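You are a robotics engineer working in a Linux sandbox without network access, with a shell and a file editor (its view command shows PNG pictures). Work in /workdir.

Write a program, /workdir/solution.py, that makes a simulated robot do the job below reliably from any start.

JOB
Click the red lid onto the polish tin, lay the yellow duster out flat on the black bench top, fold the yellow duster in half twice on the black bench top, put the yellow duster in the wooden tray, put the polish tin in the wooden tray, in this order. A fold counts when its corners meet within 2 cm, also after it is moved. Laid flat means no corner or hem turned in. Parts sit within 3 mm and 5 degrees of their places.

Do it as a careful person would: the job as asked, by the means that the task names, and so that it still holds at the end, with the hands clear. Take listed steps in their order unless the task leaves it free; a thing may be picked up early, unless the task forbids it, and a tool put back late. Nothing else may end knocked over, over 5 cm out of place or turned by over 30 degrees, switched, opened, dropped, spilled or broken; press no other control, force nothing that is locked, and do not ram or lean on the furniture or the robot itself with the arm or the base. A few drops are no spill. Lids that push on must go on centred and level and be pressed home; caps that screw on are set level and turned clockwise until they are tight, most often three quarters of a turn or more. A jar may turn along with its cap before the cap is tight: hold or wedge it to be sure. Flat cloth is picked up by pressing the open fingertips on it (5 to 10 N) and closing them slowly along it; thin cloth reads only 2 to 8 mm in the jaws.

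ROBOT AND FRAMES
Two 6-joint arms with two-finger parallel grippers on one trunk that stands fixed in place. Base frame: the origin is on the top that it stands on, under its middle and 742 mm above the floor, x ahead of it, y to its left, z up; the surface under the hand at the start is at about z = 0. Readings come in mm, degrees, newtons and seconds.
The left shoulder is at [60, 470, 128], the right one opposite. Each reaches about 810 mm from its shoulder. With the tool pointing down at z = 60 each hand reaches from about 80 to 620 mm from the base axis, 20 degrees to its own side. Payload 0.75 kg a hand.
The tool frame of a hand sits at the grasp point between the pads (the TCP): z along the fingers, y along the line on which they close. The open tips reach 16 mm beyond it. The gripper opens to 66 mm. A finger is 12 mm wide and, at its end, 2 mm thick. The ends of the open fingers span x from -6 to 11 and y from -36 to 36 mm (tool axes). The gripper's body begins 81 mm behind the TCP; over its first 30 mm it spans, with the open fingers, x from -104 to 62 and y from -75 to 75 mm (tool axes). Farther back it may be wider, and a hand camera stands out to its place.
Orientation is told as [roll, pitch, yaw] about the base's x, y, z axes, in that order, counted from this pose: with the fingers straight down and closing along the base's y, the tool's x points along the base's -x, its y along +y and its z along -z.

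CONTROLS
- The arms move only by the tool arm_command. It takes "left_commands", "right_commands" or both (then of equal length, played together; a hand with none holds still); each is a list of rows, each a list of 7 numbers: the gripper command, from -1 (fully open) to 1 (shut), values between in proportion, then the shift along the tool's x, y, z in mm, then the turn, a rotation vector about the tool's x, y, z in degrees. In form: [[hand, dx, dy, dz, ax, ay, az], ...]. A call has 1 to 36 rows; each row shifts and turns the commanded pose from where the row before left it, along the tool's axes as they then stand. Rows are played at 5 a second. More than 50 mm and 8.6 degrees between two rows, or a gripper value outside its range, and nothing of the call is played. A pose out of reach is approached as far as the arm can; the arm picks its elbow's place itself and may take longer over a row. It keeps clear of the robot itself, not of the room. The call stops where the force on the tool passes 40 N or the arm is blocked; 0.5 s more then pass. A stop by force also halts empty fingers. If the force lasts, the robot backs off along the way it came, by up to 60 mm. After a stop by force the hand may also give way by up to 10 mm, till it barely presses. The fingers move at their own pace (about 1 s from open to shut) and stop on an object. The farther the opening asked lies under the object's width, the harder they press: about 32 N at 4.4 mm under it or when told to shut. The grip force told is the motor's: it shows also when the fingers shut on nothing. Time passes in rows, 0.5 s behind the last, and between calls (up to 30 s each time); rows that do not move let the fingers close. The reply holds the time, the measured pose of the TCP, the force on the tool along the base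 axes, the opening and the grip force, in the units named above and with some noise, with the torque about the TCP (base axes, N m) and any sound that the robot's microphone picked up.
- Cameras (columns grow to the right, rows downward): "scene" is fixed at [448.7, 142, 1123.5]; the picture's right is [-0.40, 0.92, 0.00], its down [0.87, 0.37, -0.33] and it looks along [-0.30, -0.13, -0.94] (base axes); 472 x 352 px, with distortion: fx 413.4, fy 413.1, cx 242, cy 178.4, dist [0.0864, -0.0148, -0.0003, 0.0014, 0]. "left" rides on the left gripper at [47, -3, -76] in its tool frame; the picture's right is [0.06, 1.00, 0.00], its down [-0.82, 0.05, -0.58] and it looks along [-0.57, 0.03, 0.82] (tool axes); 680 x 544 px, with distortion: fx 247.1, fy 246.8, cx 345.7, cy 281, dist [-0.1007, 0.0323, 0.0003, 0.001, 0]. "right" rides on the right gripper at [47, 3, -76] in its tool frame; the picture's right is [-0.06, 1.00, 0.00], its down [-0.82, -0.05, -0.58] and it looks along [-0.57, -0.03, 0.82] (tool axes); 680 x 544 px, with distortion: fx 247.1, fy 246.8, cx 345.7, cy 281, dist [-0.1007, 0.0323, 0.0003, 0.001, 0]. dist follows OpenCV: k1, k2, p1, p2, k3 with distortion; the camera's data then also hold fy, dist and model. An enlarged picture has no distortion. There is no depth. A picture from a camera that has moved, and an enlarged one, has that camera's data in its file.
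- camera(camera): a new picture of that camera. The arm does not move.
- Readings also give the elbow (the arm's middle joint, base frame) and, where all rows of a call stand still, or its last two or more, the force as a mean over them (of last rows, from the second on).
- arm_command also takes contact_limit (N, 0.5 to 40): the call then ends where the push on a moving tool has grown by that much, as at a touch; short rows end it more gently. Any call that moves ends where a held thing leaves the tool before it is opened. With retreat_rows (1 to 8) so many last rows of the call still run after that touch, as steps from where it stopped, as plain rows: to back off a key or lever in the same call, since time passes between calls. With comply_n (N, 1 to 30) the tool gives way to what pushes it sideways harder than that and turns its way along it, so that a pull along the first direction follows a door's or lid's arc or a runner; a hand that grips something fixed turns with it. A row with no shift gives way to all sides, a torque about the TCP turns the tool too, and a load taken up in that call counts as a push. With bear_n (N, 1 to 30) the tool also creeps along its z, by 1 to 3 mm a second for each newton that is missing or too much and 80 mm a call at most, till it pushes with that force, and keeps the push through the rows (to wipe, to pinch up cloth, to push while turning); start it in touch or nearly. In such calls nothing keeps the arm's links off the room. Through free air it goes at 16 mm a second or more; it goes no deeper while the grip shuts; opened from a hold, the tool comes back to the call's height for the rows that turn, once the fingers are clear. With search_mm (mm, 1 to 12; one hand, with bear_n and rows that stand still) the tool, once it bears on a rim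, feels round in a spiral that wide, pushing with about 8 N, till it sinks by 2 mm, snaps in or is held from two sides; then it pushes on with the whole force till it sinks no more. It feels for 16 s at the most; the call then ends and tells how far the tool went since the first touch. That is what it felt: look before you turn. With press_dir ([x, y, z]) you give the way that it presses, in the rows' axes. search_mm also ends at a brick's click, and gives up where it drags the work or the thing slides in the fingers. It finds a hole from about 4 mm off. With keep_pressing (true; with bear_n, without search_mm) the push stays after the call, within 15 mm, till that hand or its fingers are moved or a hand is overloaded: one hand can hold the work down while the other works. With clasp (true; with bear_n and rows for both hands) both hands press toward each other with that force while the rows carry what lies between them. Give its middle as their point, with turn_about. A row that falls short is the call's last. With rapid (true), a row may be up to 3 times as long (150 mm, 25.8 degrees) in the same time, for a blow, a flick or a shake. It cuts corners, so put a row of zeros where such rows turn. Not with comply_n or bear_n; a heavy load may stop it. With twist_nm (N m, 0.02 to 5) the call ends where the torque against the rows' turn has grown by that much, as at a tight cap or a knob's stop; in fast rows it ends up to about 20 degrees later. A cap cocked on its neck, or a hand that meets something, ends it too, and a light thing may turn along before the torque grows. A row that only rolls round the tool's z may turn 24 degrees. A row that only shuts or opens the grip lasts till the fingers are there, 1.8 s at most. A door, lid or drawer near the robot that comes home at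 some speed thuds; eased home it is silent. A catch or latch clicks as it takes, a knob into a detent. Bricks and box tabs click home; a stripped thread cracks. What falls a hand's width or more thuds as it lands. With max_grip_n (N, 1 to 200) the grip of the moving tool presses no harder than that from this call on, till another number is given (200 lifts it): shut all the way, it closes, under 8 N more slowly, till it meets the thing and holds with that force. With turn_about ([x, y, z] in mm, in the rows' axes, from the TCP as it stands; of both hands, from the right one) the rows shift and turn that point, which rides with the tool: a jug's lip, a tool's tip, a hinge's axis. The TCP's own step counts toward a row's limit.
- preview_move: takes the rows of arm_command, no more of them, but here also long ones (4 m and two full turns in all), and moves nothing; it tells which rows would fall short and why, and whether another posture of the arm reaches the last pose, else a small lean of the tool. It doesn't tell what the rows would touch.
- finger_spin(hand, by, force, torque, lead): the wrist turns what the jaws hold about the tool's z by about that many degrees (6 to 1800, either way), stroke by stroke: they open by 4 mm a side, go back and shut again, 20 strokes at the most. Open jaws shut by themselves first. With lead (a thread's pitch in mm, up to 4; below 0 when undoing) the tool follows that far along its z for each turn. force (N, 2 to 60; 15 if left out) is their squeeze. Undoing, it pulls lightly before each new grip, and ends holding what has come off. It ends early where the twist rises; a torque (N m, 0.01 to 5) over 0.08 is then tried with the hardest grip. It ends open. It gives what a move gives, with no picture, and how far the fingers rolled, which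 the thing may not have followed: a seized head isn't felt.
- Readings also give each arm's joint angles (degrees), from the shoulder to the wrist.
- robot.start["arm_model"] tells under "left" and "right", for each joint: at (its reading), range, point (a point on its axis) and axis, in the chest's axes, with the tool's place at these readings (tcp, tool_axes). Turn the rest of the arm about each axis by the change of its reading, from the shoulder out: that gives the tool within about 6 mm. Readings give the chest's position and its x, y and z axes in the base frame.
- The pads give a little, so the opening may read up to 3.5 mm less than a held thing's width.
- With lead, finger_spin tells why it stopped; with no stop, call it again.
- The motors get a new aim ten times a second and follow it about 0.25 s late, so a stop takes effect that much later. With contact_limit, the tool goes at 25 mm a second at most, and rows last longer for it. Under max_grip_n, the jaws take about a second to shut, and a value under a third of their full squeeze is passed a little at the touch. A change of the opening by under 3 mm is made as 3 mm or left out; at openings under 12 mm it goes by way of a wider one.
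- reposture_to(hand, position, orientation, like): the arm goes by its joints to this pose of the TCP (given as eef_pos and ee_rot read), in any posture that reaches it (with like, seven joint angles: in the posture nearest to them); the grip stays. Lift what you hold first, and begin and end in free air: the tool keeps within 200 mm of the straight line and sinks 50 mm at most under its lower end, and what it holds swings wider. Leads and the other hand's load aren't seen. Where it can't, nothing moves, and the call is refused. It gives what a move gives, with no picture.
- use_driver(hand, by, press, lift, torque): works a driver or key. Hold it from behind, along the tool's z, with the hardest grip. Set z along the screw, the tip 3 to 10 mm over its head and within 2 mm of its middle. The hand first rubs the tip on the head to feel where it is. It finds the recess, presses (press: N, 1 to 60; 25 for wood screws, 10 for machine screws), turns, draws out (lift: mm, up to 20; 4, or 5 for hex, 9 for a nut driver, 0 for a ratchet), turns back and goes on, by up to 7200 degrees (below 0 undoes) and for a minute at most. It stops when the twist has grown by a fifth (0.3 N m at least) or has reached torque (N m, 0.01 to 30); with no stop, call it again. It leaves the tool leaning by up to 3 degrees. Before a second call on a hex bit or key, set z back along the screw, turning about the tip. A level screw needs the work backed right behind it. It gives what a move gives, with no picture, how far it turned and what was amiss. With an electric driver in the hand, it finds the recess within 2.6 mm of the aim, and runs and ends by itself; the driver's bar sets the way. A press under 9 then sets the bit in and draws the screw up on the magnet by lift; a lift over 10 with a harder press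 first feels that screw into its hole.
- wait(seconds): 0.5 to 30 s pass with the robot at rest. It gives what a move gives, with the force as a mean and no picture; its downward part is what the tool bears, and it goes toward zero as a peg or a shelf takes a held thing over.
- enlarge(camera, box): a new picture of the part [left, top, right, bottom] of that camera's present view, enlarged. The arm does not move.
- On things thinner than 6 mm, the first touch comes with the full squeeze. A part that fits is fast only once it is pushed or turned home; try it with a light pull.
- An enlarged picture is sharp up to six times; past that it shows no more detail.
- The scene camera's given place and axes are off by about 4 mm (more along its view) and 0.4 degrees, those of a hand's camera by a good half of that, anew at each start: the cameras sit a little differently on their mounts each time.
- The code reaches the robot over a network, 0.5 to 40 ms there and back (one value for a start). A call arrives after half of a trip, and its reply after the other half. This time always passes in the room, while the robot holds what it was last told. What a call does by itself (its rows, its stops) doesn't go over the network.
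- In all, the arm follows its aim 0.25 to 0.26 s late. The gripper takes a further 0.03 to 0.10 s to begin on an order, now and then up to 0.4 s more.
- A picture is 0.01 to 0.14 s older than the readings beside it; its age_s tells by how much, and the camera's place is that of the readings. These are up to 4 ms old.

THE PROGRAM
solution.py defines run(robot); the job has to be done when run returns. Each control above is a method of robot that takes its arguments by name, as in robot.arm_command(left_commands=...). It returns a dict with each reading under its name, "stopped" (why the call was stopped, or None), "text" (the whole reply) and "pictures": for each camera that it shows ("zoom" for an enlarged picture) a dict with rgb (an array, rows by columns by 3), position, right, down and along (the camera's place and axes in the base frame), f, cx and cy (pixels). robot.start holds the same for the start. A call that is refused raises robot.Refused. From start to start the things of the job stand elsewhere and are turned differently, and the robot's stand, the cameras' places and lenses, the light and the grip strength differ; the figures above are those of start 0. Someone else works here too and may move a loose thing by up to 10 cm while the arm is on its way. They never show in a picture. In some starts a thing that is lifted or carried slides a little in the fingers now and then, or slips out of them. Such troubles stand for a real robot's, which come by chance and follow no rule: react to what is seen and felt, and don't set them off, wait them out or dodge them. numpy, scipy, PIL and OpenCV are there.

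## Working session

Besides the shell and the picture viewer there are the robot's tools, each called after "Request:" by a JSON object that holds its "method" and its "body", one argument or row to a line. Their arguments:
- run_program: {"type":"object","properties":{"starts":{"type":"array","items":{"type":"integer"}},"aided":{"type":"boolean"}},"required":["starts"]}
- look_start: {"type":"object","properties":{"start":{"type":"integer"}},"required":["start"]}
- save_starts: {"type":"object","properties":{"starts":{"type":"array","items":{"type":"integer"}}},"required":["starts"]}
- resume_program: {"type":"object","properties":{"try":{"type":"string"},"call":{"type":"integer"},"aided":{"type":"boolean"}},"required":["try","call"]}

Start 0 reads:
time_s: 0.0
left_eef_pos: [395.4, 470.7, 236.8]
left_ee_rot: [0.1, 1.1, -0.2]
left_ft_force: [-0.2, -0.4, -0.4]
left_torque: [0.02, 0.02, 0.0]
left_gripper_width: 66.0
left_grip_force: 0.1
left_joint angles: [-0.1, -3.9, 0.0, 92.8, -0.1, 92.1, -0.3]
left_elbow: [99.1, 470.0, 431.2]
right_eef_pos: [324.5, -348.3, 244.1]
right_ee_rot: [-0.4, 1.0, 0.1]
right_ft_force: [-0.1, 0.5, -0.9]
right_torque: [0.02, 0.04, -0.05]
right_gripper_width: 66.0
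right_grip_force: 0.0
right_joint angles: [24.6, -12.1, 0.0, 100.2, 0.1, 93.0, 24.5]
right_elbow: [56.0, -471.7, 433.8]
chest position: [-0.1, -0.0, 127.9]
chest axes: [[1.0, 0.0, 0.0], [0.0, 1.0, 0.0], [0.0, 0.0, 1.0]]
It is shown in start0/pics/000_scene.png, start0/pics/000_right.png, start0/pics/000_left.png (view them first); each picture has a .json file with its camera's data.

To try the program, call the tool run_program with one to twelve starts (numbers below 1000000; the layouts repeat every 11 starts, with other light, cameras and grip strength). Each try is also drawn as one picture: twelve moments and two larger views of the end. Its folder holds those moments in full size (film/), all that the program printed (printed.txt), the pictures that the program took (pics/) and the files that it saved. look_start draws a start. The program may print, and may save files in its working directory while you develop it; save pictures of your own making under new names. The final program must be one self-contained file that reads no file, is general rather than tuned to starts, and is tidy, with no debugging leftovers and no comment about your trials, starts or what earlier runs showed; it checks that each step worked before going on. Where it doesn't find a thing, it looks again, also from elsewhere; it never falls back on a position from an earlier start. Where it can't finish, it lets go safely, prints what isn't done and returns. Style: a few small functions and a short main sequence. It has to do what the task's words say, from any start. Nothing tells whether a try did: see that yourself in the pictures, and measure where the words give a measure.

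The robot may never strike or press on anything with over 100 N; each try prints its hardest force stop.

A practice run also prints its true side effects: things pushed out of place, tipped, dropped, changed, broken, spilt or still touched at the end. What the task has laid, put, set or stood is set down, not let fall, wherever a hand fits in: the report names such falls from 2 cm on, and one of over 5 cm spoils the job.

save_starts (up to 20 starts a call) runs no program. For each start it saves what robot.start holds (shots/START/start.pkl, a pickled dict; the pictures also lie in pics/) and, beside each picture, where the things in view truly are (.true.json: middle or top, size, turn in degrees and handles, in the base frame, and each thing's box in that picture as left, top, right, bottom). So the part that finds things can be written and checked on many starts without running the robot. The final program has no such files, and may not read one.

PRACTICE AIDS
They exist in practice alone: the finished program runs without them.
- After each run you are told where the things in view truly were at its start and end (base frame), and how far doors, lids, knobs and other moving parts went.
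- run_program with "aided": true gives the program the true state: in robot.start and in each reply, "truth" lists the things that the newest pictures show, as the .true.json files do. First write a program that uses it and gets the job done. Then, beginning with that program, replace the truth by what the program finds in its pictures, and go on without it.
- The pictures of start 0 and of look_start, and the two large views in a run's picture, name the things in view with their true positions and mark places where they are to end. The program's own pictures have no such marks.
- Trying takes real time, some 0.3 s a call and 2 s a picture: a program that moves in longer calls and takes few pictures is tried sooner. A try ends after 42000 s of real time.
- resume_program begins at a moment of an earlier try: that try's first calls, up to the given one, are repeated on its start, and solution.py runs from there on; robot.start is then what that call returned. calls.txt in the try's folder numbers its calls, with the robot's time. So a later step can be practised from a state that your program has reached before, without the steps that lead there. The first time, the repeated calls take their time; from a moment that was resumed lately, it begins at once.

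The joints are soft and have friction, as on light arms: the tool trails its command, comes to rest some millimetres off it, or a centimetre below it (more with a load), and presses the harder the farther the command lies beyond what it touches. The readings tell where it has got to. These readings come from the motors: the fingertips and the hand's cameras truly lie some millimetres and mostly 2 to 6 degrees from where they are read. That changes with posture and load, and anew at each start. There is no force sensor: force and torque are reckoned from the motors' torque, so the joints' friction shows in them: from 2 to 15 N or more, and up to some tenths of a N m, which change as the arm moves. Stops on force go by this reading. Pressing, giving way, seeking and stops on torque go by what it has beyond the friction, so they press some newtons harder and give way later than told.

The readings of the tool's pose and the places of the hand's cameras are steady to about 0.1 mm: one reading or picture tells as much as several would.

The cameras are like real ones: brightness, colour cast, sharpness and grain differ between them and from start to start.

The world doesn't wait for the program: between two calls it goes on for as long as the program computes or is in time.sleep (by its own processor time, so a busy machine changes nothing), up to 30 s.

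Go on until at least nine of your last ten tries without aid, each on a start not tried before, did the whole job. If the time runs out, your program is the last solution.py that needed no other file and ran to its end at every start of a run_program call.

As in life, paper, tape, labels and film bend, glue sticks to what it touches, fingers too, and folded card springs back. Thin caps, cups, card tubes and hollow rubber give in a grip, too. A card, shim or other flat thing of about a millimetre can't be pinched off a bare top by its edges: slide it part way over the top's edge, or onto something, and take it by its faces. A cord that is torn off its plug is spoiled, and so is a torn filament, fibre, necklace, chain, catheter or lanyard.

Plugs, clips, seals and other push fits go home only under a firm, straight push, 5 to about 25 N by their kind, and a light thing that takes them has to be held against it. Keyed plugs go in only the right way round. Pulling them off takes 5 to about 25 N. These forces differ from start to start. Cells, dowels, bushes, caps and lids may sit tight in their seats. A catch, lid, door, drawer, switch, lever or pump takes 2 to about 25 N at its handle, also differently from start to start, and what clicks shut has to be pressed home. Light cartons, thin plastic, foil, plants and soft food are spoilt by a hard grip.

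```bash
cd /workdir; ls -laR . | head -50; for f in start0/pics/*.json; do echo $f; cat $f; echo; done; nproc; free -g; python3 -c "import cv2, scipy, numpy, sys; print(cv2.__version__, scipy.__version__, numpy.__version__, sys.version)"; pip list 2>/dev/null
```

```text
.:
total 16
drwxr-xr-x  4 agent agent 4096 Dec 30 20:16 .
drwxr-xr-x 22 root  root  4096 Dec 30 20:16 ..
drwxr-xr-x  2 agent agent 4096 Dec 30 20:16 pics
drwxr-xr-x  3 agent agent 4096 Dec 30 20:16 start0

./pics:
total 8
drwxr-xr-x 2 agent agent 4096 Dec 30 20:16 .
drwxr-xr-x 4 agent agent 4096 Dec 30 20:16 ..

./start0:
total 12
drwxr-xr-x 3 agent agent 4096 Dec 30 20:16 .
drwxr-xr-x 4 agent agent 4096 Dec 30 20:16 ..
drwxr-xr-x 2 agent agent 4096 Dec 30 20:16 pics

./start0/pics:
total 1164
drwxr-xr-x 2 agent agent   4096 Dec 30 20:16 .
drwxr-xr-x 3 agent agent   4096 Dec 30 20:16 ..
-rw-r--r-- 1 agent agent    270 Jan  1  1970 000_left.json
-rw-r--r-- 1 agent agent 485931 Jan  1  1970 000_left.png
-rw-r--r-- 1 agent agent    275 Jan  1  1970 000_right.json
-rw-r--r-- 1 agent agent 414263 Jan  1  1970 000_right.png
-rw-r--r-- 1 agent agent    274 Jan  1  1970 000_scene.json
-rw-r--r-- 1 agent agent 264760 Jan  1  1970 000_scene.png
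start0/pics/000_left.json
{"position": [349.1, 466.8, 312.2], "right": [-0.0553, 0.9984, 0.0026], "down": [0.8267, 0.0443, 0.5609], "along": [0.56, 0.0333, -0.8278], "f": 247.1, "cx": 345.7, "cy": 281.0, "fy": 246.8, "dist": [-0.1007, 0.0323, 0.0003, 0.001, 0], "model": "radial", "age_s": 0.111}
start0/pics/000_right.json
{"position": [277.7, -344.9, 321.0], "right": [0.0579, 0.9983, -0.0069], "down": [0.8253, -0.0441, 0.5629], "along": [0.5617, -0.0382, -0.8265], "f": 247.1, "cx": 345.7, "cy": 281.0, "fy": 246.8, "dist": [-0.1007, 0.0323, 0.0003, 0.001, 0], "model": "radial", "age_s": 0.114}
start0/pics/000_scene.json
{"position": [448.7, 142.0, 1123.5], "right": [-0.3952, 0.9186, 0.0], "down": [0.868, 0.3734, -0.3272], "along": [-0.3006, -0.1293, -0.9449], "f": 413.4, "cx": 242.0, "cy": 178.4, "fy": 413.1, "dist": [0.0864, -0.0148, -0.0003, 0.0014, 0], "model": "radial", "age_s": 0.123}
2
               total        used        free      shared  buff/cache   available
Mem:               3           0           3           0           0           3
Swap:              0           0           0
4.12.0 1.16.1 2.3.5 3.13.15 (main, Aug  5 2026, 12:25:43) [GCC 15.3.0]
```

View /workdir/start0/pics/000_scene.png

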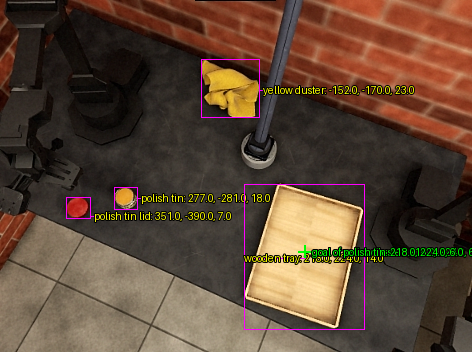

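View /workdir/start0/pics/000_right.png

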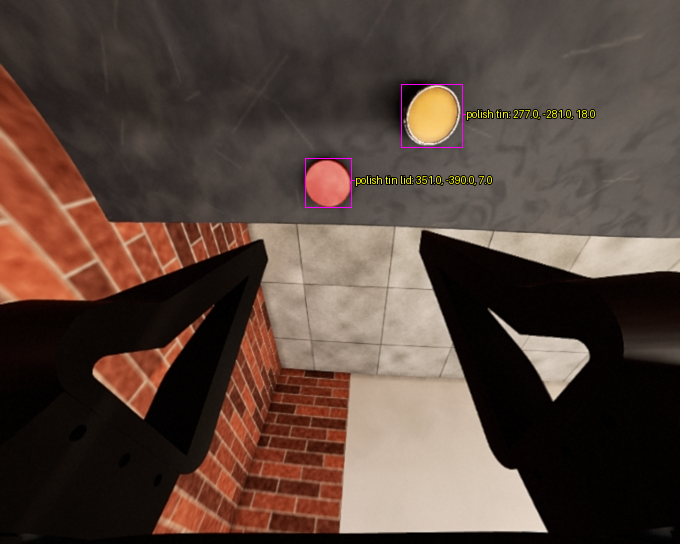

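View /workdir/start0/pics/000_left.png

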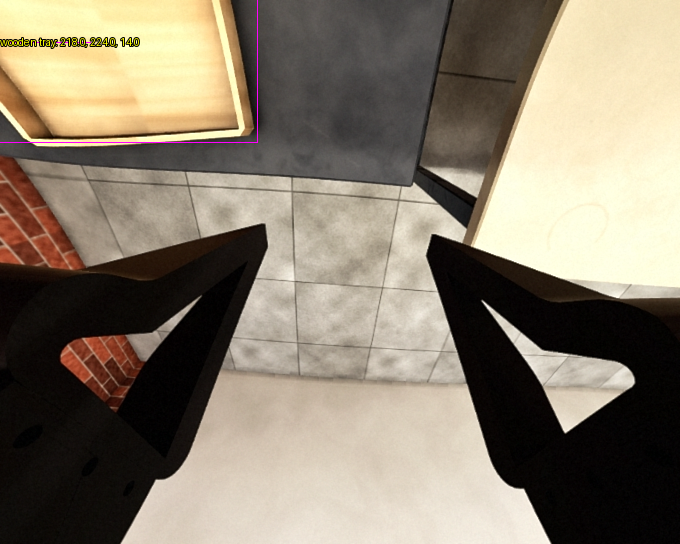

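Request:
{"method": "save_starts", "body": {
  "starts": [0,1,2,3,4,5,6,7,8,9,10,11,12,13,14,15,16,17,18,19]
}}

```text
shots/0: start.pkl, pics/000_scene.true.json, pics/000_right.true.json, pics/000_left.true.json
shots/1: start.pkl, pics/000_scene.true.json, pics/000_right.true.json, pics/000_left.true.json
shots/2: start.pkl, pics/000_scene.true.json, pics/000_right.true.json, pics/000_left.true.json
shots/3: start.pkl, pics/000_scene.true.json, pics/000_right.true.json, pics/000_left.true.json
shots/4: start.pkl, pics/000_scene.true.json, pics/000_right.true.json, pics/000_left.true.json
shots/5: start.pkl, pics/000_scene.true.json, pics/000_right.true.json, pics/000_left.true.json
shots/6: start.pkl, pics/000_scene.true.json, pics/000_right.true.json, pics/000_left.true.json
shots/7: start.pkl, pics/000_scene.true.json, pics/000_right.true.json, pics/000_left.true.json
shots/8: start.pkl, pics/000_scene.true.json, pics/000_right.true.json, pics/000_left.true.json
shots/9: start.pkl, pics/000_scene.true.json, pics/000_right.true.json, pics/000_left.true.json
shots/10: start.pkl, pics/000_scene.true.json, pics/000_right.true.json, pics/000_left.true.json
shots/11: start.pkl, pics/000_scene.true.json, pics/000_right.true.json, pics/000_left.true.json
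shots/12: start.pkl, pics/000_scene.true.json, pics/000_right.true.json, pics/000_left.true.json
shots/13: start.pkl, pics/000_scene.true.json, pics/000_right.true.json, pics/000_left.true.json
shots/14: start.pkl, pics/000_scene.true.json, pics/000_right.true.json, pics/000_left.true.json
shots/15: start.pkl, pics/000_scene.true.json, pics/000_right.true.json, pics/000_left.true.json
shots/16: start.pkl, pics/000_scene.true.json, pics/000_right.true.json, pics/000_left.true.json
shots/17: start.pkl, pics/000_scene.true.json, pics/000_right.true.json, pics/000_left.true.json
shots/18: start.pkl, pics/000_scene.true.json, pics/000_right.true.json, pics/000_left.true.json
shots/19: start.pkl, pics/000_scene.true.json, pics/000_right.true.json, pics/000_left.true.json
```

Request:
{"method": "look_start", "body": {
  "start": 1
}}

```text
time_s: 0.0
left_eef_pos: [288.1, -5.1, 217.8]
left_ee_rot: [1.2, 0.7, -0.5]
left_ft_force: [-0.2, -0.4, -0.1]
left_torque: [-0.03, 0.0, 0.0]
left_gripper_width: 66.1
left_grip_force: 0.0
left_joint angles: [64.3, 47.9, 0.0, 15.8, 0.1, 117.6, 63.8]
left_elbow: [174.1, 233.0, 285.1]
right_eef_pos: [272.9, -408.5, 293.9]
right_ee_rot: [-0.2, 0.9, 0.1]
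right_ft_force: [0.0, 1.3, -0.3]
right_torque: [-0.01, -0.04, 0.0]
right_gripper_width: 66.1
right_grip_force: 0.0
right_joint angles: [16.1, -24.0, 0.0, 101.1, 0.1, 103.9, 16.0]
right_elbow: [-5.0, -488.9, 426.1]
chest position: [0.1, -0.1, 128.0]
chest axes: [[1.0, 0.0004, 0.0], [-0.0004, 1.0, 0.0], [0.0, 0.0, 1.0]]
pictures: runs/002_start1/pics/000_scene.png, runs/002_start1/pics/000_right.png, runs/002_start1/pics/000_left.png
```

```bash
cd /workdir; for i in 0 1 ; do for f in shots/$i/pics/*.true.json; do echo $f; cat $f; echo; done; done; python3 -c "
import pickle, pprint
d=pickle.load(open('shots/0/start.pkl','rb'))
for k,v in d.items():
    if k=='pictures':
        for c,p in v.items():
            print(c,{a:(b.shape if hasattr(b,'shape') and b.ndim>1 else b) for a,b in p.items()})
    else: print(repr(k),v)
"
```

```text
shots/0/pics/000_left.true.json
{"time_s": 0.0, "things": [{"name": "polish tin", "centre": [277.0, -281.0, 18.0], "size": [54.0, 54.0, 36.0], "yaw": 155.0, "tilt": 0, "foot_top_z": [0.0, 36.0]}, {"name": "polish tin lid", "centre": [351.0, -390.0, 7.0], "size": [57.0, 57.0, 13.0], "yaw": 147.0, "tilt": 0, "foot_top_z": [0.0, 13.0]}, {"name": "yellow duster", "centre": [-152.0, -170.0, 23.0], "corners": [[-210.0, -278.0, 16.0], [-102.0, -223.0, 1.0], [-106.0, -56.0, 2.0], [-205.0, -87.0, 12.0]], "top_z": 84.0, "own_corners": [[-109.0, -198.0, 1.0], [-106.0, -56.0, 2.0], [-104.0, -203.0, 45.0], [-201.0, -278.0, 1.0]], "lies_open": 0.23}, {"name": "black bench top", "top": [90.0, -100.0, 0.0], "size": [1280.0, 620.0], "yaw": 90.0}, {"name": "wooden tray", "top": [218.0, 224.0, 6.0], "size": [226.0, 306.0], "yaw": 96.0}, {"name": "wooden tray", "centre": [218.0, 224.0, 14.0], "size": [240.0, 320.0, 28.0], "yaw": 96.0, "tilt": 0, "foot_top_z":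 [0.0, 28.0], "box": [-77, -58, 257, 142]}]}
shots/0/pics/000_right.true.json
{"time_s": 0.0, "things": [{"name": "polish tin", "centre": [277.0, -281.0, 18.0], "size": [54.0, 54.0, 36.0], "yaw": 155.0, "tilt": 0, "foot_top_z": [0.0, 36.0], "box": [401, 84, 462, 147]}, {"name": "polish tin lid", "centre": [351.0, -390.0, 7.0], "size": [57.0, 57.0, 13.0], "yaw": 147.0, "tilt": 0, "foot_top_z": [0.0, 13.0], "box": [305, 158, 351, 207]}, {"name": "yellow duster", "centre": [-152.0, -170.0, 23.0], "corners": [[-210.0, -278.0, 16.0], [-102.0, -223.0, 1.0], [-106.0, -56.0, 2.0], [-205.0, -87.0, 12.0]], "top_z": 84.0, "own_corners": [[-109.0, -198.0, 1.0], [-106.0, -56.0, 2.0], [-104.0, -203.0, 45.0], [-201.0, -278.0, 1.0]], "lies_open": 0.23}, {"name": "black bench top", "top": [90.0, -100.0, 0.0], "size": [1280.0, 620.0], "yaw": 90.0}, {"name": "wooden tray", "top": [218.0, 224.0, 6.0], "size": [226.0, 306.0], "yaw": 96.0}, {"name": "wooden tray", "centre": [218.0, 224.0, 14.0], "size": [240.0, 320.0, 28.0], "yaw": 96.0, "tilt": 0, "foot_top_z": [0.0, 28.0]}]}
shots/0/pics/000_scene.true.json
{"time_s": 0.0, "things": [{"name": "polish tin", "centre": [277.0, -281.0, 18.0], "size": [54.0, 54.0, 36.0], "yaw": 155.0, "tilt": 0, "foot_top_z": [0.0, 36.0], "box": [114, 187, 137, 209]}, {"name": "polish tin lid", "centre": [351.0, -390.0, 7.0], "size": [57.0, 57.0, 13.0], "yaw": 147.0, "tilt": 0, "foot_top_z": [0.0, 13.0], "box": [66, 197, 90, 218]}, {"name": "yellow duster", "centre": [-152.0, -170.0, 23.0], "corners": [[-210.0, -278.0, 16.0], [-102.0, -223.0, 1.0], [-106.0, -56.0, 2.0], [-205.0, -87.0, 12.0]], "top_z": 84.0, "own_corners": [[-109.0, -198.0, 1.0], [-106.0, -56.0, 2.0], [-104.0, -203.0, 45.0], [-201.0, -278.0, 1.0]], "lies_open": 0.23, "box": [201, 59, 259, 117]},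 {"name": "black bench top", "top": [90.0, -100.0, 0.0], "size": [1280.0, 620.0], "yaw": 90.0}, {"name": "wooden tray", "top": [218.0, 224.0, 6.0], "size": [226.0, 306.0], "yaw": 96.0}, {"name": "wooden tray", "centre": [218.0, 224.0, 14.0], "size": [240.0, 320.0, 28.0], "yaw": 96.0, "tilt": 0, "foot_top_z": [0.0, 28.0], "box": [244, 184, 364, 329]}]}
shots/1/pics/000_left.true.json
{"time_s": 0.0, "things": [{"name": "polish tin", "centre": [333.0, -314.0, 18.0], "size": [54.0, 54.0, 36.0], "yaw": 115.0, "tilt": 0, "foot_top_z": [0.0, 36.0], "box": [-4, 157, 96, 215]}, {"name": "polish tin lid", "centre": [255.0, -461.0, 7.0], "size": [57.0, 57.0, 13.0], "yaw": 87.0, "tilt": 0, "foot_top_z": [0.0, 13.0]}, {"name": "yellow duster", "centre": [-141.0, -60.0, 23.0], "corners": [[-201.0, -171.0, 17.0], [-66.0, -96.0, 7.0], [-99.0, 50.0, 2.0], [-171.0, 32.0, 18.0]], "top_z": 59.0, "own_corners": [[-80.0, -84.0, 1.0], [-99.0, 50.0, 2.0], [-107.0, -101.0, 10.0], [-190.0, -172.0, 1.0]], "lies_open": 0.22}, {"name": "black bench top", "top": [90.0, 0.0, 0.0], "size": [1280.0, 620.0], "yaw": 90.0}, {"name": "wooden tray", "top": [145.0, 232.0, 6.0], "size": [226.0, 306.0], "yaw": 97.0}, {"name": "wooden tray", "centre": [145.0, 232.0, 14.0], "size": [240.0, 320.0, 28.0], "yaw": 97.0, "tilt": 0, "foot_top_z": [0.0, 28.0], "box": [435, -60, 773, 225]}]}
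shots/1/pics/000_right.true.json
{"time_s": 0.0, "things": [{"name": "polish tin", "centre": [333.0, -314.0, 18.0], "size": [54.0, 54.0, 36.0], "yaw": 115.0, "tilt": 0, "foot_top_z": [0.0, 36.0], "box": [409, 168, 453, 214]}, {"name": "polish tin lid", "centre": [255.0, -461.0, 7.0], "size": [57.0, 57.0, 13.0], "yaw": 87.0, "tilt": 0, "foot_top_z": [0.0, 13.0], "box": [296, 112, 342, 161]}, {"name": "yellow duster", "centre": [-141.0, -60.0, 23.0], "corners": [[-201.0, -171.0, 17.0], [-66.0, -96.0, 7.0], [-99.0, 50.0, 2.0], [-171.0, 32.0, 18.0]], "top_z": 59.0, "own_corners": [[-80.0, -84.0, 1.0], [-99.0, 50.0, 2.0], [-107.0, -101.0, 10.0], [-190.0, -172.0, 1.0]], "lies_open": 0.22}, {"name": "black bench top", "top": [90.0, 0.0, 0.0], "size": [1280.0, 620.0], "yaw": 90.0}, {"name": "wooden tray", "top": [145.0, 232.0, 6.0], "size": [226.0, 306.0], "yaw": 97.0}, {"name": "wooden tray", "centre": [145.0, 232.0, 14.0], "size": [240.0, 320.0, 28.0], "yaw": 97.0, "tilt": 0, "foot_top_z": [0.0, 28.0]}]}
shots/1/pics/000_scene.true.json
{"time_s": 0.0, "things": [{"name": "polish tin", "centre": [333.0, -314.0, 18.0], "size": [54.0, 54.0, 36.0], "yaw": 115.0, "tilt": 0, "foot_top_z": [0.0, 36.0], "box": [364, 217, 388, 241]}, {"name": "polish tin lid", "centre": [255.0, -461.0, 7.0], "size": [57.0, 57.0, 13.0], "yaw": 87.0, "tilt": 0, "foot_top_z": [0.0, 13.0], "box": [387, 282, 413, 307]}, {"name": "yellow duster", "centre": [-141.0, -60.0, 23.0], "corners": [[-201.0, -171.0, 17.0], [-66.0, -96.0, 7.0], [-99.0, 50.0, 2.0], [-171.0, 32.0, 18.0]], "top_z": 59.0, "own_corners": [[-80.0, -84.0, 1.0], [-99.0, 50.0, 2.0], [-107.0, -101.0, 10.0], [-190.0, -172.0, 1.0]], "lies_open": 0.22, "box": [137, 238, 204, 334]}, {"name": "black bench top", "top": [90.0, 0.0, 0.0], "size": [1280.0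, 620.0], "yaw": 90.0}, {"name": "wooden tray", "top": [145.0, 232.0, 6.0], "size": [226.0, 306.0], "yaw": 97.0}, {"name": "wooden tray", "centre": [145.0, 232.0, 14.0], "size": [240.0, 320.0, 28.0], "yaw": 97.0, "tilt": 0, "foot_top_z": [0.0, 28.0], "box": [116, 79, 252, 201]}]}
'stopped' None
'text' time_s: 0.0
left_eef_pos: [395.4, 470.7, 236.8]
left_ee_rot: [0.1, 1.1, -0.2]
left_ft_force: [-0.2, -0.4, -0.4]
left_torque: [0.02, 0.02, 0.0]
left_gripper_width: 66.0
left_grip_force: 0.1
left_joint angles: [-0.1, -3.9, 0.0, 92.8, -0.1, 92.1, -0.3]
left_elbow: [99.1, 470.0, 431.2]
right_eef_pos: [324.5, -348.3, 244.1]
right_ee_rot: [-0.4, 1.0, 0.1]
right_ft_force: [-0.1, 0.5, -0.9]
right_torque: [0.02, 0.04, -0.05]
right_gripper_width: 66.0
right_grip_force: 0.0
right_joint angles: [24.6, -12.1, 0.0, 100.2, 0.1, 93.0, 24.5]
right_elbow: [56.0, -471.7, 433.8]
chest position: [-0.1, -0.0, 127.9]
chest axes: [[1.0, 0.0, 0.0], [0.0, 1.0, 0.0], [0.0, 0.0, 1.0]]
'time_s' 0.0
'left_eef_pos' [395.4, 470.7, 236.8]
'left_ee_rot' [0.1, 1.1, -0.2]
'left_ft_force' [-0.2, -0.4, -0.4]
'left_torque' [0.02, 0.02, 0.0]
'left_gripper_width' 66.0
'left_grip_force' 0.1
'left_joint angles' [-0.1, -3.9, 0.0, 92.8, -0.1, 92.1, -0.3]
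'left_elbow' [99.1, 470.0, 431.2]
'right_eef_pos' [324.5, -348.3, 244.1]
'right_ee_rot' [-0.4, 1.0, 0.1]
'right_ft_force' [-0.1, 0.5, -0.9]
'right_torque' [0.02, 0.04, -0.05]
'right_gripper_width' 66.0
'right_grip_force' 0.0
'right_joint angles' [24.6, -12.1, 0.0, 100.2, 0.1, 93.0, 24.5]
'right_elbow' [56.0, -471.7, 433.8]
'chest position' [-0.1, -0.0, 127.9]
'chest axes' [[1.0, 0.0, 0.0], [0.0, 1.0, 0.0], [0.0, 0.0, 1.0]]
scene {'position': array([ 448.7,  142. , 1123.5]), 'right': array([-0.3952,  0.9186,  0.    ]), 'down': array([ 0.868 ,  0.3734, -0.3272]), 'along': array([-0.3006, -0.1293, -0.9449]), 'f': 413.4, 'cx': 242.0, 'cy': 178.4, 'fy': 413.1, 'dist': array([ 0.0864, -0.0148, -0.0003,  0.0014,  0.    ]), 'model': 'radial', 'age_s': 0.123, 'rgb': (352, 472, 3)}
right {'position': array([ 277.7, -344.9,  321. ]), 'right': array([ 0.0579,  0.9983, -0.0069]), 'down': array([ 0.8253, -0.0441,  0.5629]), 'along': array([ 0.5617, -0.0382, -0.8265]), 'f': 247.1, 'cx': 345.7, 'cy': 281.0, 'fy': 246.8, 'dist': array([-0.1007,  0.0323,  0.0003,  0.001 ,  0.    ]), 'model': 'radial', 'age_s': 0.114, 'rgb': (544, 680, 3)}
left {'position': array([349.1, 466.8, 312.2]), 'right': array([-0.0553,  0.9984,  0.0026]), 'down': array([0.8267, 0.0443, 0.5609]), 'along': array([ 0.56  ,  0.0333, -0.8278]), 'f': 247.1, 'cx': 345.7, 'cy': 281.0, 'fy': 246.8, 'dist': array([-0.1007,  0.0323,  0.0003,  0.001 ,  0.    ]), 'model': 'radial', 'age_s': 0.111, 'rgb': (544, 680, 3)}
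'arm_model' {'left': {'at': [-0.07, -3.86, 0.0, 92.84, -0.06, 92.14, -0.33], 'range': [[-175.0, 175.0], [-104.0, 70.0], [0.0, 0.0], [2.0, 178.0], [-175.0, 175.0], [-105.0, 126.0], [-175.0, 175.0]], 'point': [[60.0, 470.0, -48.0], [60.0, 470.0, 0.0], [60.0, 470.0, 0.0], [99.2, 470.1, 303.4], [299.2, 470.3, 306.9], [399.2, 470.4, 308.7], [397.1, 470.5, 204.0]], 'axis': [[0.0, 0.0, -1.0], [-0.0013, 1.0, 0.0], [0.0, 0.0, 0.0], [-0.0013, 1.0, 0.0], [-0.9998, -0.0013, -0.0177], [-0.0013, 1.0, 0.001], [0.0195, -0.001, 0.9998]], 'slides': [False, False, False, False, False, False, False], 'tcp': [395.3, 470.6, 109.0], 'tool_axes': [[-0.9998, 0.0036, 0.0187], [0.0037, 1.0, 0.0009], [-0.0187, 0.001, -0.9998]]}, 'right': {'at': [24.64, -12.13, 0.0, 100.18, 0.07, 93.02, 24.45], 'range': [[-175.0, 175.0], [-104.0, 70.0], [0.0, 0.0], [2.0, 178.0], [-175.0, 175.0], [-105.0, 126.0], [-175.0, 175.0]], 'point': [[60.0, -470.0, -48.0], [60.0, -470.0, 0.0], [60.0, -470.0, 0.0], [55.6, -472.0, 305.9], [237.3, -388.7, 312.6], [328.1, -347.0, 316.0], [326.3, -347.7, 211.3]], 'axis': [[0.0, 0.0, 1.0], [-0.417, 0.9089, 0.0], [0.0, 0.0, 0.0], [-0.417, 0.9089, 0.0], [0.9084, 0.4167, 0.034], [-0.417, 0.9089, 0.0012], [-0.0175, -0.0067, -0.9998]], 'slides': [False, False, False, False, False, False, False], 'tcp': [324.7, -348.3, 116.3], 'tool_axes': [[-0.9999, -0.0026, 0.0168], [-0.0027, 1.0, -0.0067], [-0.0167, -0.0067, -0.9998]]}}
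```

```bash
cd /workdir; mkdir -p v; python3 -c "
import cv2,numpy as np
ims=[cv2.imread(f'shots/{i}/pics/000_scene.png') for i in range(20)]
print([im.shape for im in ims])
for i,im in enumerate(ims): cv2.putText(im,str(i),(5,25),0,0.8,(0,255,0),2)
ims=[cv2.resize(im,(472,352)) for im in ims]
cv2.imwrite('v/a.png',np.vstack([np.hstack(ims[r*4:r*4+4]) for r in range(3)]))
cv2.imwrite('v/b.png',np.vstack([np.hstack(ims[r*4:r*4+4]) for r in range(3,5)]))
"
```

```text
[(352, 472, 3), (352, 472, 3), (352, 472, 3), (352, 472, 3), (352, 472, 3), (352, 472, 3), (352, 472, 3), (352, 472, 3), (352, 472, 3), (352, 472, 3), (352, 472, 3), (352, 472, 3), (352, 472, 3), (352, 472, 3), (352, 472, 3), (352, 472, 3), (352, 472, 3), (352, 472, 3), (352, 472, 3), (352, 472, 3)]
```

View /workdir/v/a.png

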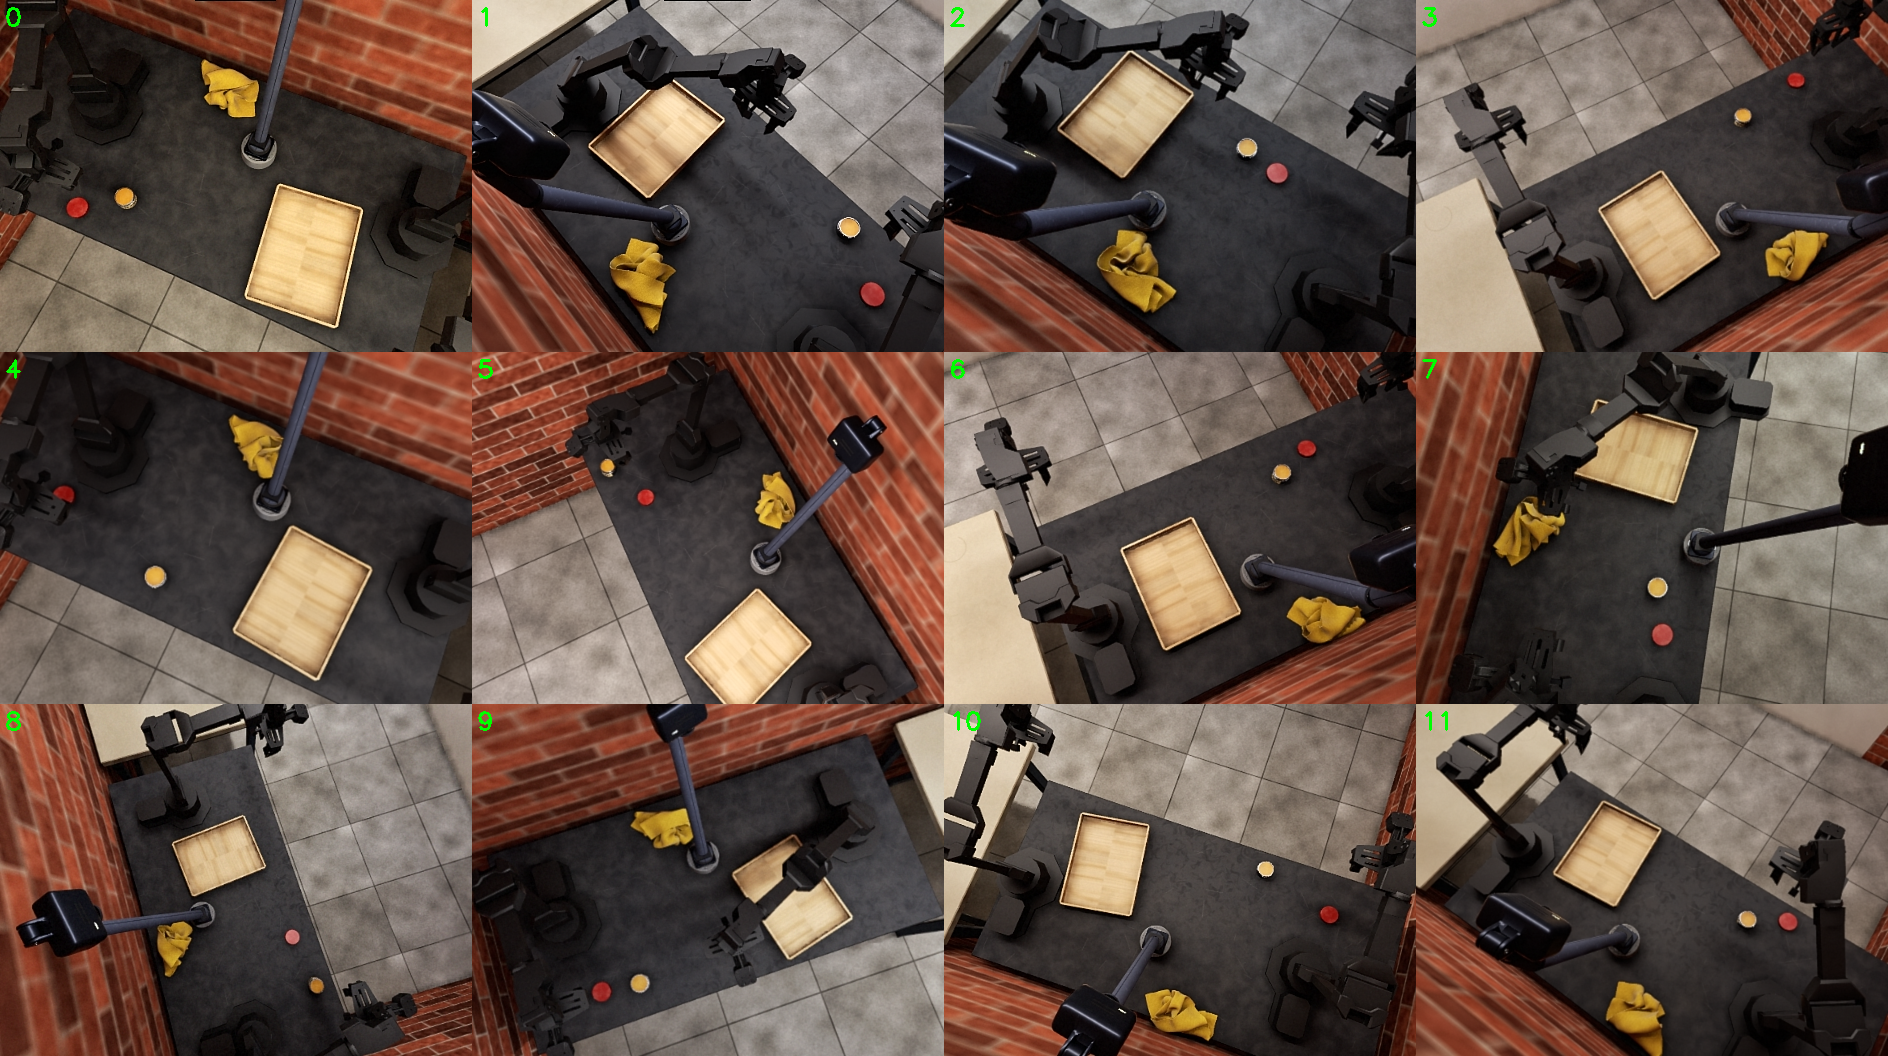

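```bash
cd /workdir; python3 -c "
import json,pickle,numpy as np
for i in range(20):
    t=json.load(open(f'shots/{i}/pics/000_scene.true.json'))['things']
    d=pickle.load(open(f'shots/{i}/start.pkl','rb'))
    s=d['pictures']['scene']
    print('==',i,'cam',s['position'],s['f'],'L',d['left_eef_pos'],'R',d['right_eef_pos'], d['arm_model']['left']['point'][1], d['arm_model']['right']['point'][1])
    for x in t:
        if x['name']=='yellow duster': print('  duster',x['centre'],x['own_corners'],x['top_z'],x['lies_open'])
        elif 'centre' in x: print('  ',x['name'],x['centre'],x['size'],x['yaw'],end=';')
        elif 'bench' in x['name']: print('  bench',x['top'],x['size'],x['yaw'],end=';')
    print()
"
```

```text
== 0 cam [ 448.7  142.  1123.5] 413.4 L [395.4, 470.7, 236.8] R [324.5, -348.3, 244.1] [60.0, 470.0, 0.0] [60.0, -470.0, 0.0]
   polish tin [277.0, -281.0, 18.0] [54.0, 54.0, 36.0] 155.0;   polish tin lid [351.0, -390.0, 7.0] [57.0, 57.0, 13.0] 147.0;  duster [-152.0, -170.0, 23.0] [[-109.0, -198.0, 1.0], [-106.0, -56.0, 2.0], [-104.0, -203.0, 45.0], [-201.0, -278.0, 1.0]] 84.0 0.23
  bench [90.0, -100.0, 0.0] [1280.0, 620.0] 90.0;   wooden tray [218.0, 224.0, 14.0] [240.0, 320.0, 28.0] 96.0;
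== 1 cam [-104.3 -296.  1082.1] 414.5 L [288.1, -5.1, 217.8] R [272.9, -408.5, 293.9] [60.0, 470.0, 0.0] [60.0, -470.0, 0.0]
   polish tin [333.0, -314.0, 18.0] [54.0, 54.0, 36.0] 115.0;   polish tin lid [255.0, -461.0, 7.0] [57.0, 57.0, 13.0] 87.0;  duster [-141.0, -60.0, 23.0] [[-80.0, -84.0, 1.0], [-99.0, 50.0, 2.0], [-107.0, -101.0, 10.0], [-190.0, -172.0, 1.0]] 59.0 0.22
  bench [90.0, 0.0, 0.0] [1280.0, 620.0] 90.0;   wooden tray [145.0, 232.0, 14.0] [240.0, 320.0, 28.0] 97.0;
== 2 cam [-114.3 -200.5  998.6] 380.9 L [287.5, 10.2, 217.1] R [349.2, -346.7, 246.8] [60.0, 470.0, 0.0] [60.0, -470.0, 0.0]
   polish tin [290.0, -128.0, 18.0] [54.0, 54.0, 36.0] 77.0;   polish tin lid [280.0, -232.0, 7.0] [57.0, 57.0, 13.0] 141.0;  duster [-142.0, -60.0, 20.0] [[-95.0, -93.0, 1.0], [-82.0, 40.0, 2.0], [-134.0, -115.0, 33.0], [-145.0, -173.0, 1.0]] 54.0 0.24
  bench [90.0, 0.0, 0.0] [1280.0, 620.0] 90.0;   wooden tray [203.0, 213.0, 14.0] [240.0, 320.0, 28.0] 86.0;
== 3 cam [-126.9  320.4 1122.1] 362.9 L [395.9, 470.5, 283.3] R [267.2, -403.2, 289.6] [60.0, 470.0, 0.0] [60.0, -470.0, 0.0]
   polish tin [287.0, -219.0, 18.0] [54.0, 54.0, 36.0] -111.0;   polish tin lid [325.0, -465.0, 7.0] [57.0, 57.0, 13.0] -121.0;  duster [-170.0, -111.0, 25.0] [[-115.0, -114.0, 1.0], [-190.0, -9.0, 2.0], [-115.0, -147.0, 24.0], [-171.0, -222.0, 1.0]] 63.0 0.18
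  bench [90.0, -100.0, 0.0] [1280.0, 620.0] 90.0;
== 4 cam [ 383.5   83.9 1177.2] 440.5 L [395.4, 468.6, 245.5] R [292.5, -410.7, 252.9] [60.0, 470.0, 0.0] [60.0, -470.0, 0.0]
   polish tin [314.0, -193.0, 18.0] [54.0, 54.0, 36.0] 44.0;   polish tin lid [216.0, -525.0, 7.0] [57.0, 57.0, 13.0] -7.0;  duster [-140.0, -101.0, 24.0] [[-86.0, -123.0, 1.0], [-107.0, 2.0, 2.0], [-109.0, -140.0, 25.0], [-179.0, -208.0, 1.0]] 69.0 0.19
  bench [90.0, -100.0, 0.0] [1280.0, 620.0] 90.0;   wooden tray [213.0, 179.0, 14.0] [240.0, 320.0, 28.0] 85.0;
== 5 cam [ 340.9  309.9 1518.6] 468.7 L [394.4, 469.4, 202.4] R [299.6, -399.7, 316.3] [60.0, 470.0, 0.0] [60.0, -470.0, 0.0]
   polish tin [343.0, -540.0, 18.0] [54.0, 54.0, 36.0] 112.0;   polish tin lid [269.0, -383.0, 7.0] [57.0, 57.0, 13.0] -113.0;  duster [-134.0, -170.0, 24.0] [[-75.0, -199.0, 1.0], [-100.0, -77.0, 2.0], [-114.0, -216.0, 42.0], [-145.0, -284.0, 1.0]] 68.0 0.21
  bench [90.0, -100.0, 0.0] [1280.0, 620.0] 90.0;   wooden tray [188.0, 238.0, 14.0] [240.0, 320.0, 28.0] 107.0;
== 6 cam [-119.7  283.9 1137.1] 388.2 L [395.5, 469.4, 261.7] R [271.0, -424.7, 269.6] [60.0, 470.0, 0.0] [60.0, -470.0, 0.0]
   polish tin [251.0, -212.0, 18.0] [54.0, 54.0, 36.0] 168.0;   polish tin lid [300.0, -333.0, 7.0] [57.0, 57.0, 13.0] -88.0;  duster [-196.0, -110.0, 25.0] [[-164.0, -148.0, 1.0], [-145.0, -19.0, 2.0], [-147.0, -116.0, 59.0], [-212.0, -218.0, 7.0]] 77.0 0.18
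  bench [90.0, -100.0, 0.0] [1280.0, 620.0] 90.0;
== 7 cam [  97.9  172.3 1072.8] 376.2 L [268.9, 321.5, 346.6] R [348.2, -42.4, 217.8] [60.0, 470.0, 0.0] [60.0, -470.0, 0.0]
   polish tin [100.0, 133.0, 18.0] [54.0, 54.0, 36.0] 92.0;   polish tin lid [64.0, 254.0, 7.0] [57.0, 57.0, 13.0] 35.0;  duster [487.0, 30.0, 22.0] [[431.0, 61.0, 1.0], [433.0, -67.0, 2.0], [540.0, 110.0, 29.0], [514.0, 144.0, 1.0]] 64.0 0.23
  bench [260.0, -50.0, 0.0] [1280.0, 620.0] -90.0;   wooden tray [235.0, -248.0, 14.0] [240.0, 320.0, 28.0] -97.0;
== 8 cam [ 136.1  -84.2 1157.7] 283.1 L [395.6, 470.0, 253.8] R [377.5, -396.8, 261.4] [60.0, 470.0, 0.0] [60.0, -470.0, 0.0]
   polish tin [337.0, -382.0, 18.0] [54.0, 54.0, 36.0] -163.0;   polish tin lid [313.0, -189.0, 7.0] [57.0, 57.0, 13.0] -130.0;  duster [-141.0, -80.0, 25.0] [[-93.0, -109.0, 1.0], [-103.0, 23.0, 2.0], [-108.0, -115.0, 35.0], [-178.0, -186.0, 1.0]] 68.0 0.2
  bench [90.0, 0.0, 0.0] [1280.0, 620.0] 90.0;   wooden tray [132.0, 213.0, 14.0] [240.0, 320.0, 28.0] 95.0;
== 9 cam [ 322.9  -70.8 1464.5] 468.7 L [287.5, -6.6, 217.7] R [302.8, -436.8, 320.2] [60.0, 470.0, 0.0] [60.0, -470.0, 0.0]
   polish tin [309.0, -303.0, 18.0] [54.0, 54.0, 36.0] 141.0;   polish tin lid [295.0, -422.0, 7.0] [57.0, 57.0, 13.0] -18.0;  duster [-132.0, -77.0, 25.0] [[-83.0, -110.0, 1.0], [-99.0, 26.0, 2.0], [-110.0, -138.0, 14.0], [-179.0, -189.0, 1.0]] 60.0 0.2
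  bench [90.0, 0.0, 0.0] [1280.0, 620.0] 90.0;   wooden tray [206.0, 222.0, 14.0] [240.0, 320.0, 28.0] 104.0;
== 10 cam [  13.7  -88.4 1227.7] 365.6 L [395.8, 468.9, 283.5] R [352.5, -474.0, 290.6] [60.0, 470.0, 0.0] [60.0, -470.0, 0.0]
   polish tin [343.0, -267.0, 18.0] [54.0, 54.0, 36.0] 96.0;   polish tin lid [268.0, -511.0, 7.0] [57.0, 57.0, 13.0] 130.0;  duster [-189.0, -143.0, 22.0] [[-142.0, -154.0, 1.0], [-171.0, -23.0, 1.0], [-146.0, -175.0, 12.0], [-155.0, -261.0, 1.0]] 67.0 0.23
  bench [90.0, -100.0, 0.0] [1280.0, 620.0] 90.0;   wooden tray [189.0, 247.0, 14.0] [240.0, 320.0, 28.0] 99.0;
== 11 cam [-116.5 -195.4 1142.7] 360.9 L [394.5, 470.7, 202.2] R [287.0, -304.7, 350.0] [60.0, 470.0, 0.0] [60.0, -470.0, 0.0]
   polish tin [277.0, -281.0, 18.0] [54.0, 54.0, 36.0] 155.0;   polish tin lid [351.0, -390.0, 7.0] [57.0, 57.0, 13.0] 147.0;  duster [-152.0, -170.0, 23.0] [[-109.0, -198.0, 1.0], [-106.0, -56.0, 2.0], [-104.0, -203.0, 45.0], [-201.0, -278.0, 1.0]] 84.0 0.23
  bench [90.0, -100.0, 0.0] [1280.0, 620.0] 90.0;   wooden tray [218.0, 224.0, 14.0] [240.0, 320.0, 28.0] 96.0;
== 12 cam [  25.8   59.4 1178.2] 355.1 L [394.3, 471.6, 202.1] R [286.2, -305.6, 306.7] [60.0, 470.0, 0.0] [60.0, -470.0, 0.0]
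   polish tin [333.0, -314.0, 18.0] [54.0, 54.0, 36.0] 115.0;   polish tin lid [254.0, -461.0, 7.0] [57.0, 57.0, 13.0] 87.0;  duster [-141.0, -60.0, 23.0] [[-80.0, -84.0, 1.0], [-99.0, 50.0, 2.0], [-107.0, -101.0, 10.0], [-190.0, -171.0, 1.0]] 59.0 0.22
  bench [90.0, 0.0, 0.0] [1280.0, 620.0] 90.0;   wooden tray [145.0, 232.0, 14.0] [240.0, 320.0, 28.0] 97.0;
== 13 cam [ -61.3  -44.9 1121.1] 420.2 L [394.0, 470.1, 201.5] R [307.3, -319.6, 349.8] [60.0, 470.0, 0.0] [60.0, -470.0, 0.0]
   polish tin [290.0, -128.0, 18.0] [54.0, 54.0, 36.0] 77.0;   polish tin lid [280.0, -231.0, 7.0] [57.0, 57.0, 13.0] 141.0;  duster [-142.0, -60.0, 20.0] [[-95.0, -93.0, 1.0], [-82.0, 39.0, 2.0], [-134.0, -115.0, 33.0], [-145.0, -174.0, 1.0]] 54.0 0.24
  bench [90.0, 0.0, 0.0] [1280.0, 620.0] 90.0;   wooden tray [203.0, 213.0, 14.0] [240.0, 320.0, 28.0] 86.0;
== 14 cam [-120.5  271.5 1140.2] 332.2 L [393.9, 470.8, 201.6] R [313.9, -426.3, 343.4] [60.0, 470.0, 0.0] [60.0, -470.0, 0.0]
   polish tin [287.0, -219.0, 18.0] [54.0, 54.0, 36.0] -111.0;   polish tin lid [325.0, -465.0, 7.0] [57.0, 57.0, 13.0] -121.0;  duster [-170.0, -111.0, 25.0] [[-115.0, -114.0, 1.0], [-190.0, -9.0, 2.0], [-115.0, -147.0, 24.0], [-171.0, -222.0, 1.0]] 63.0 0.18
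  bench [90.0, -100.0, 0.0] [1280.0, 620.0] 90.0;   wooden tray [78.0, 219.0, 14.0] [240.0, 320.0, 28.0] 95.0;
== 15 cam [ 205.7  251.5 1168.6] 431.4 L [394.4, 468.8, 202.1] R [329.0, -412.3, 312.2] [60.0, 470.0, 0.0] [60.0, -470.0, 0.0]
   polish tin [315.0, -193.0, 18.0] [54.0, 54.0, 36.0] 44.0;   polish tin lid [216.0, -525.0, 7.0] [57.0, 57.0, 13.0] -7.0;  duster [-140.0, -101.0, 24.0] [[-86.0, -123.0, 1.0], [-107.0, 2.0, 2.0], [-109.0, -140.0, 25.0], [-179.0, -208.0, 1.0]] 69.0 0.19
  bench [90.0, -100.0, 0.0] [1280.0, 620.0] 90.0;   wooden tray [213.0, 179.0, 14.0] [240.0, 320.0, 28.0] 85.0;
== 16 cam [  63.5   21.1 1227.1] 329.9 L [395.9, 469.3, 270.8] R [401.5, -437.5, 277.1] [60.0, 470.0, 0.0] [60.0, -470.0, 0.0]
   polish tin [343.0, -540.0, 18.0] [54.0, 54.0, 36.0] 112.0;   polish tin lid [269.0, -383.0, 7.0] [57.0, 57.0, 13.0] -113.0;  duster [-135.0, -170.0, 24.0] [[-75.0, -199.0, 1.0], [-100.0, -77.0, 2.0], [-114.0, -216.0, 42.0], [-145.0, -284.0, 1.0]] 68.0 0.21
  bench [90.0, -100.0, 0.0] [1280.0, 620.0] 90.0;   wooden tray [188.0, 237.0, 14.0] [240.0, 320.0, 28.0] 107.0;
== 17 cam [ 194.1  533.1 1433.3] 468.7 L [394.1, 469.2, 201.5] R [284.4, -339.3, 335.5] [60.0, 470.0, 0.0] [60.0, -470.0, 0.0]
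   polish tin [251.0, -212.0, 18.0] [54.0, 54.0, 36.0] 168.0;   polish tin lid [300.0, -333.0, 7.0] [57.0, 57.0, 13.0] -88.0;  duster [-196.0, -110.0, 25.0] [[-164.0, -148.0, 1.0], [-145.0, -19.0, 2.0], [-147.0, -116.0, 59.0], [-212.0, -218.0, 7.0]] 77.0 0.18
  bench [90.0, -100.0, 0.0] [1280.0, 620.0] 90.0;
== 18 cam [ -95.3  220.  1393.8] 468.7 L [316.1, 275.0, 292.4] R [285.1, -32.8, 257.7] [60.0, 470.0, 0.0] [60.0, -470.0, 0.0]
   polish tin [100.0, 133.0, 18.0] [54.0, 54.0, 36.0] 92.0;   polish tin lid [64.0, 254.0, 7.0] [57.0, 57.0, 13.0] 35.0;  duster [487.0, 30.0, 22.0] [[431.0, 61.0, 1.0], [433.0, -67.0, 2.0], [540.0, 110.0, 29.0], [514.0, 144.0, 1.0]] 64.0 0.23
  bench [260.0, -50.0, 0.0] [1280.0, 620.0] -90.0;   wooden tray [235.0, -248.0, 14.0] [240.0, 320.0, 28.0] -97.0;
== 19 cam [  87.  -173.6 1156.2] 389.9 L [394.3, 469.8, 202.1] R [358.4, -459.6, 314.5] [60.0, 470.0, 0.0] [60.0, -470.0, 0.0]
   polish tin [338.0, -382.0, 18.0] [54.0, 54.0, 36.0] -163.0;   polish tin lid [314.0, -189.0, 7.0] [57.0, 57.0, 13.0] -130.0;  duster [-141.0, -80.0, 25.0] [[-93.0, -109.0, 1.0], [-103.0, 23.0, 2.0], [-108.0, -115.0, 35.0], [-178.0, -186.0, 1.0]] 68.0 0.2
  bench [90.0, 0.0, 0.0] [1280.0, 620.0] 90.0;   wooden tray [132.0, 213.0, 14.0] [240.0, 320.0, 28.0] 95.0;
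```

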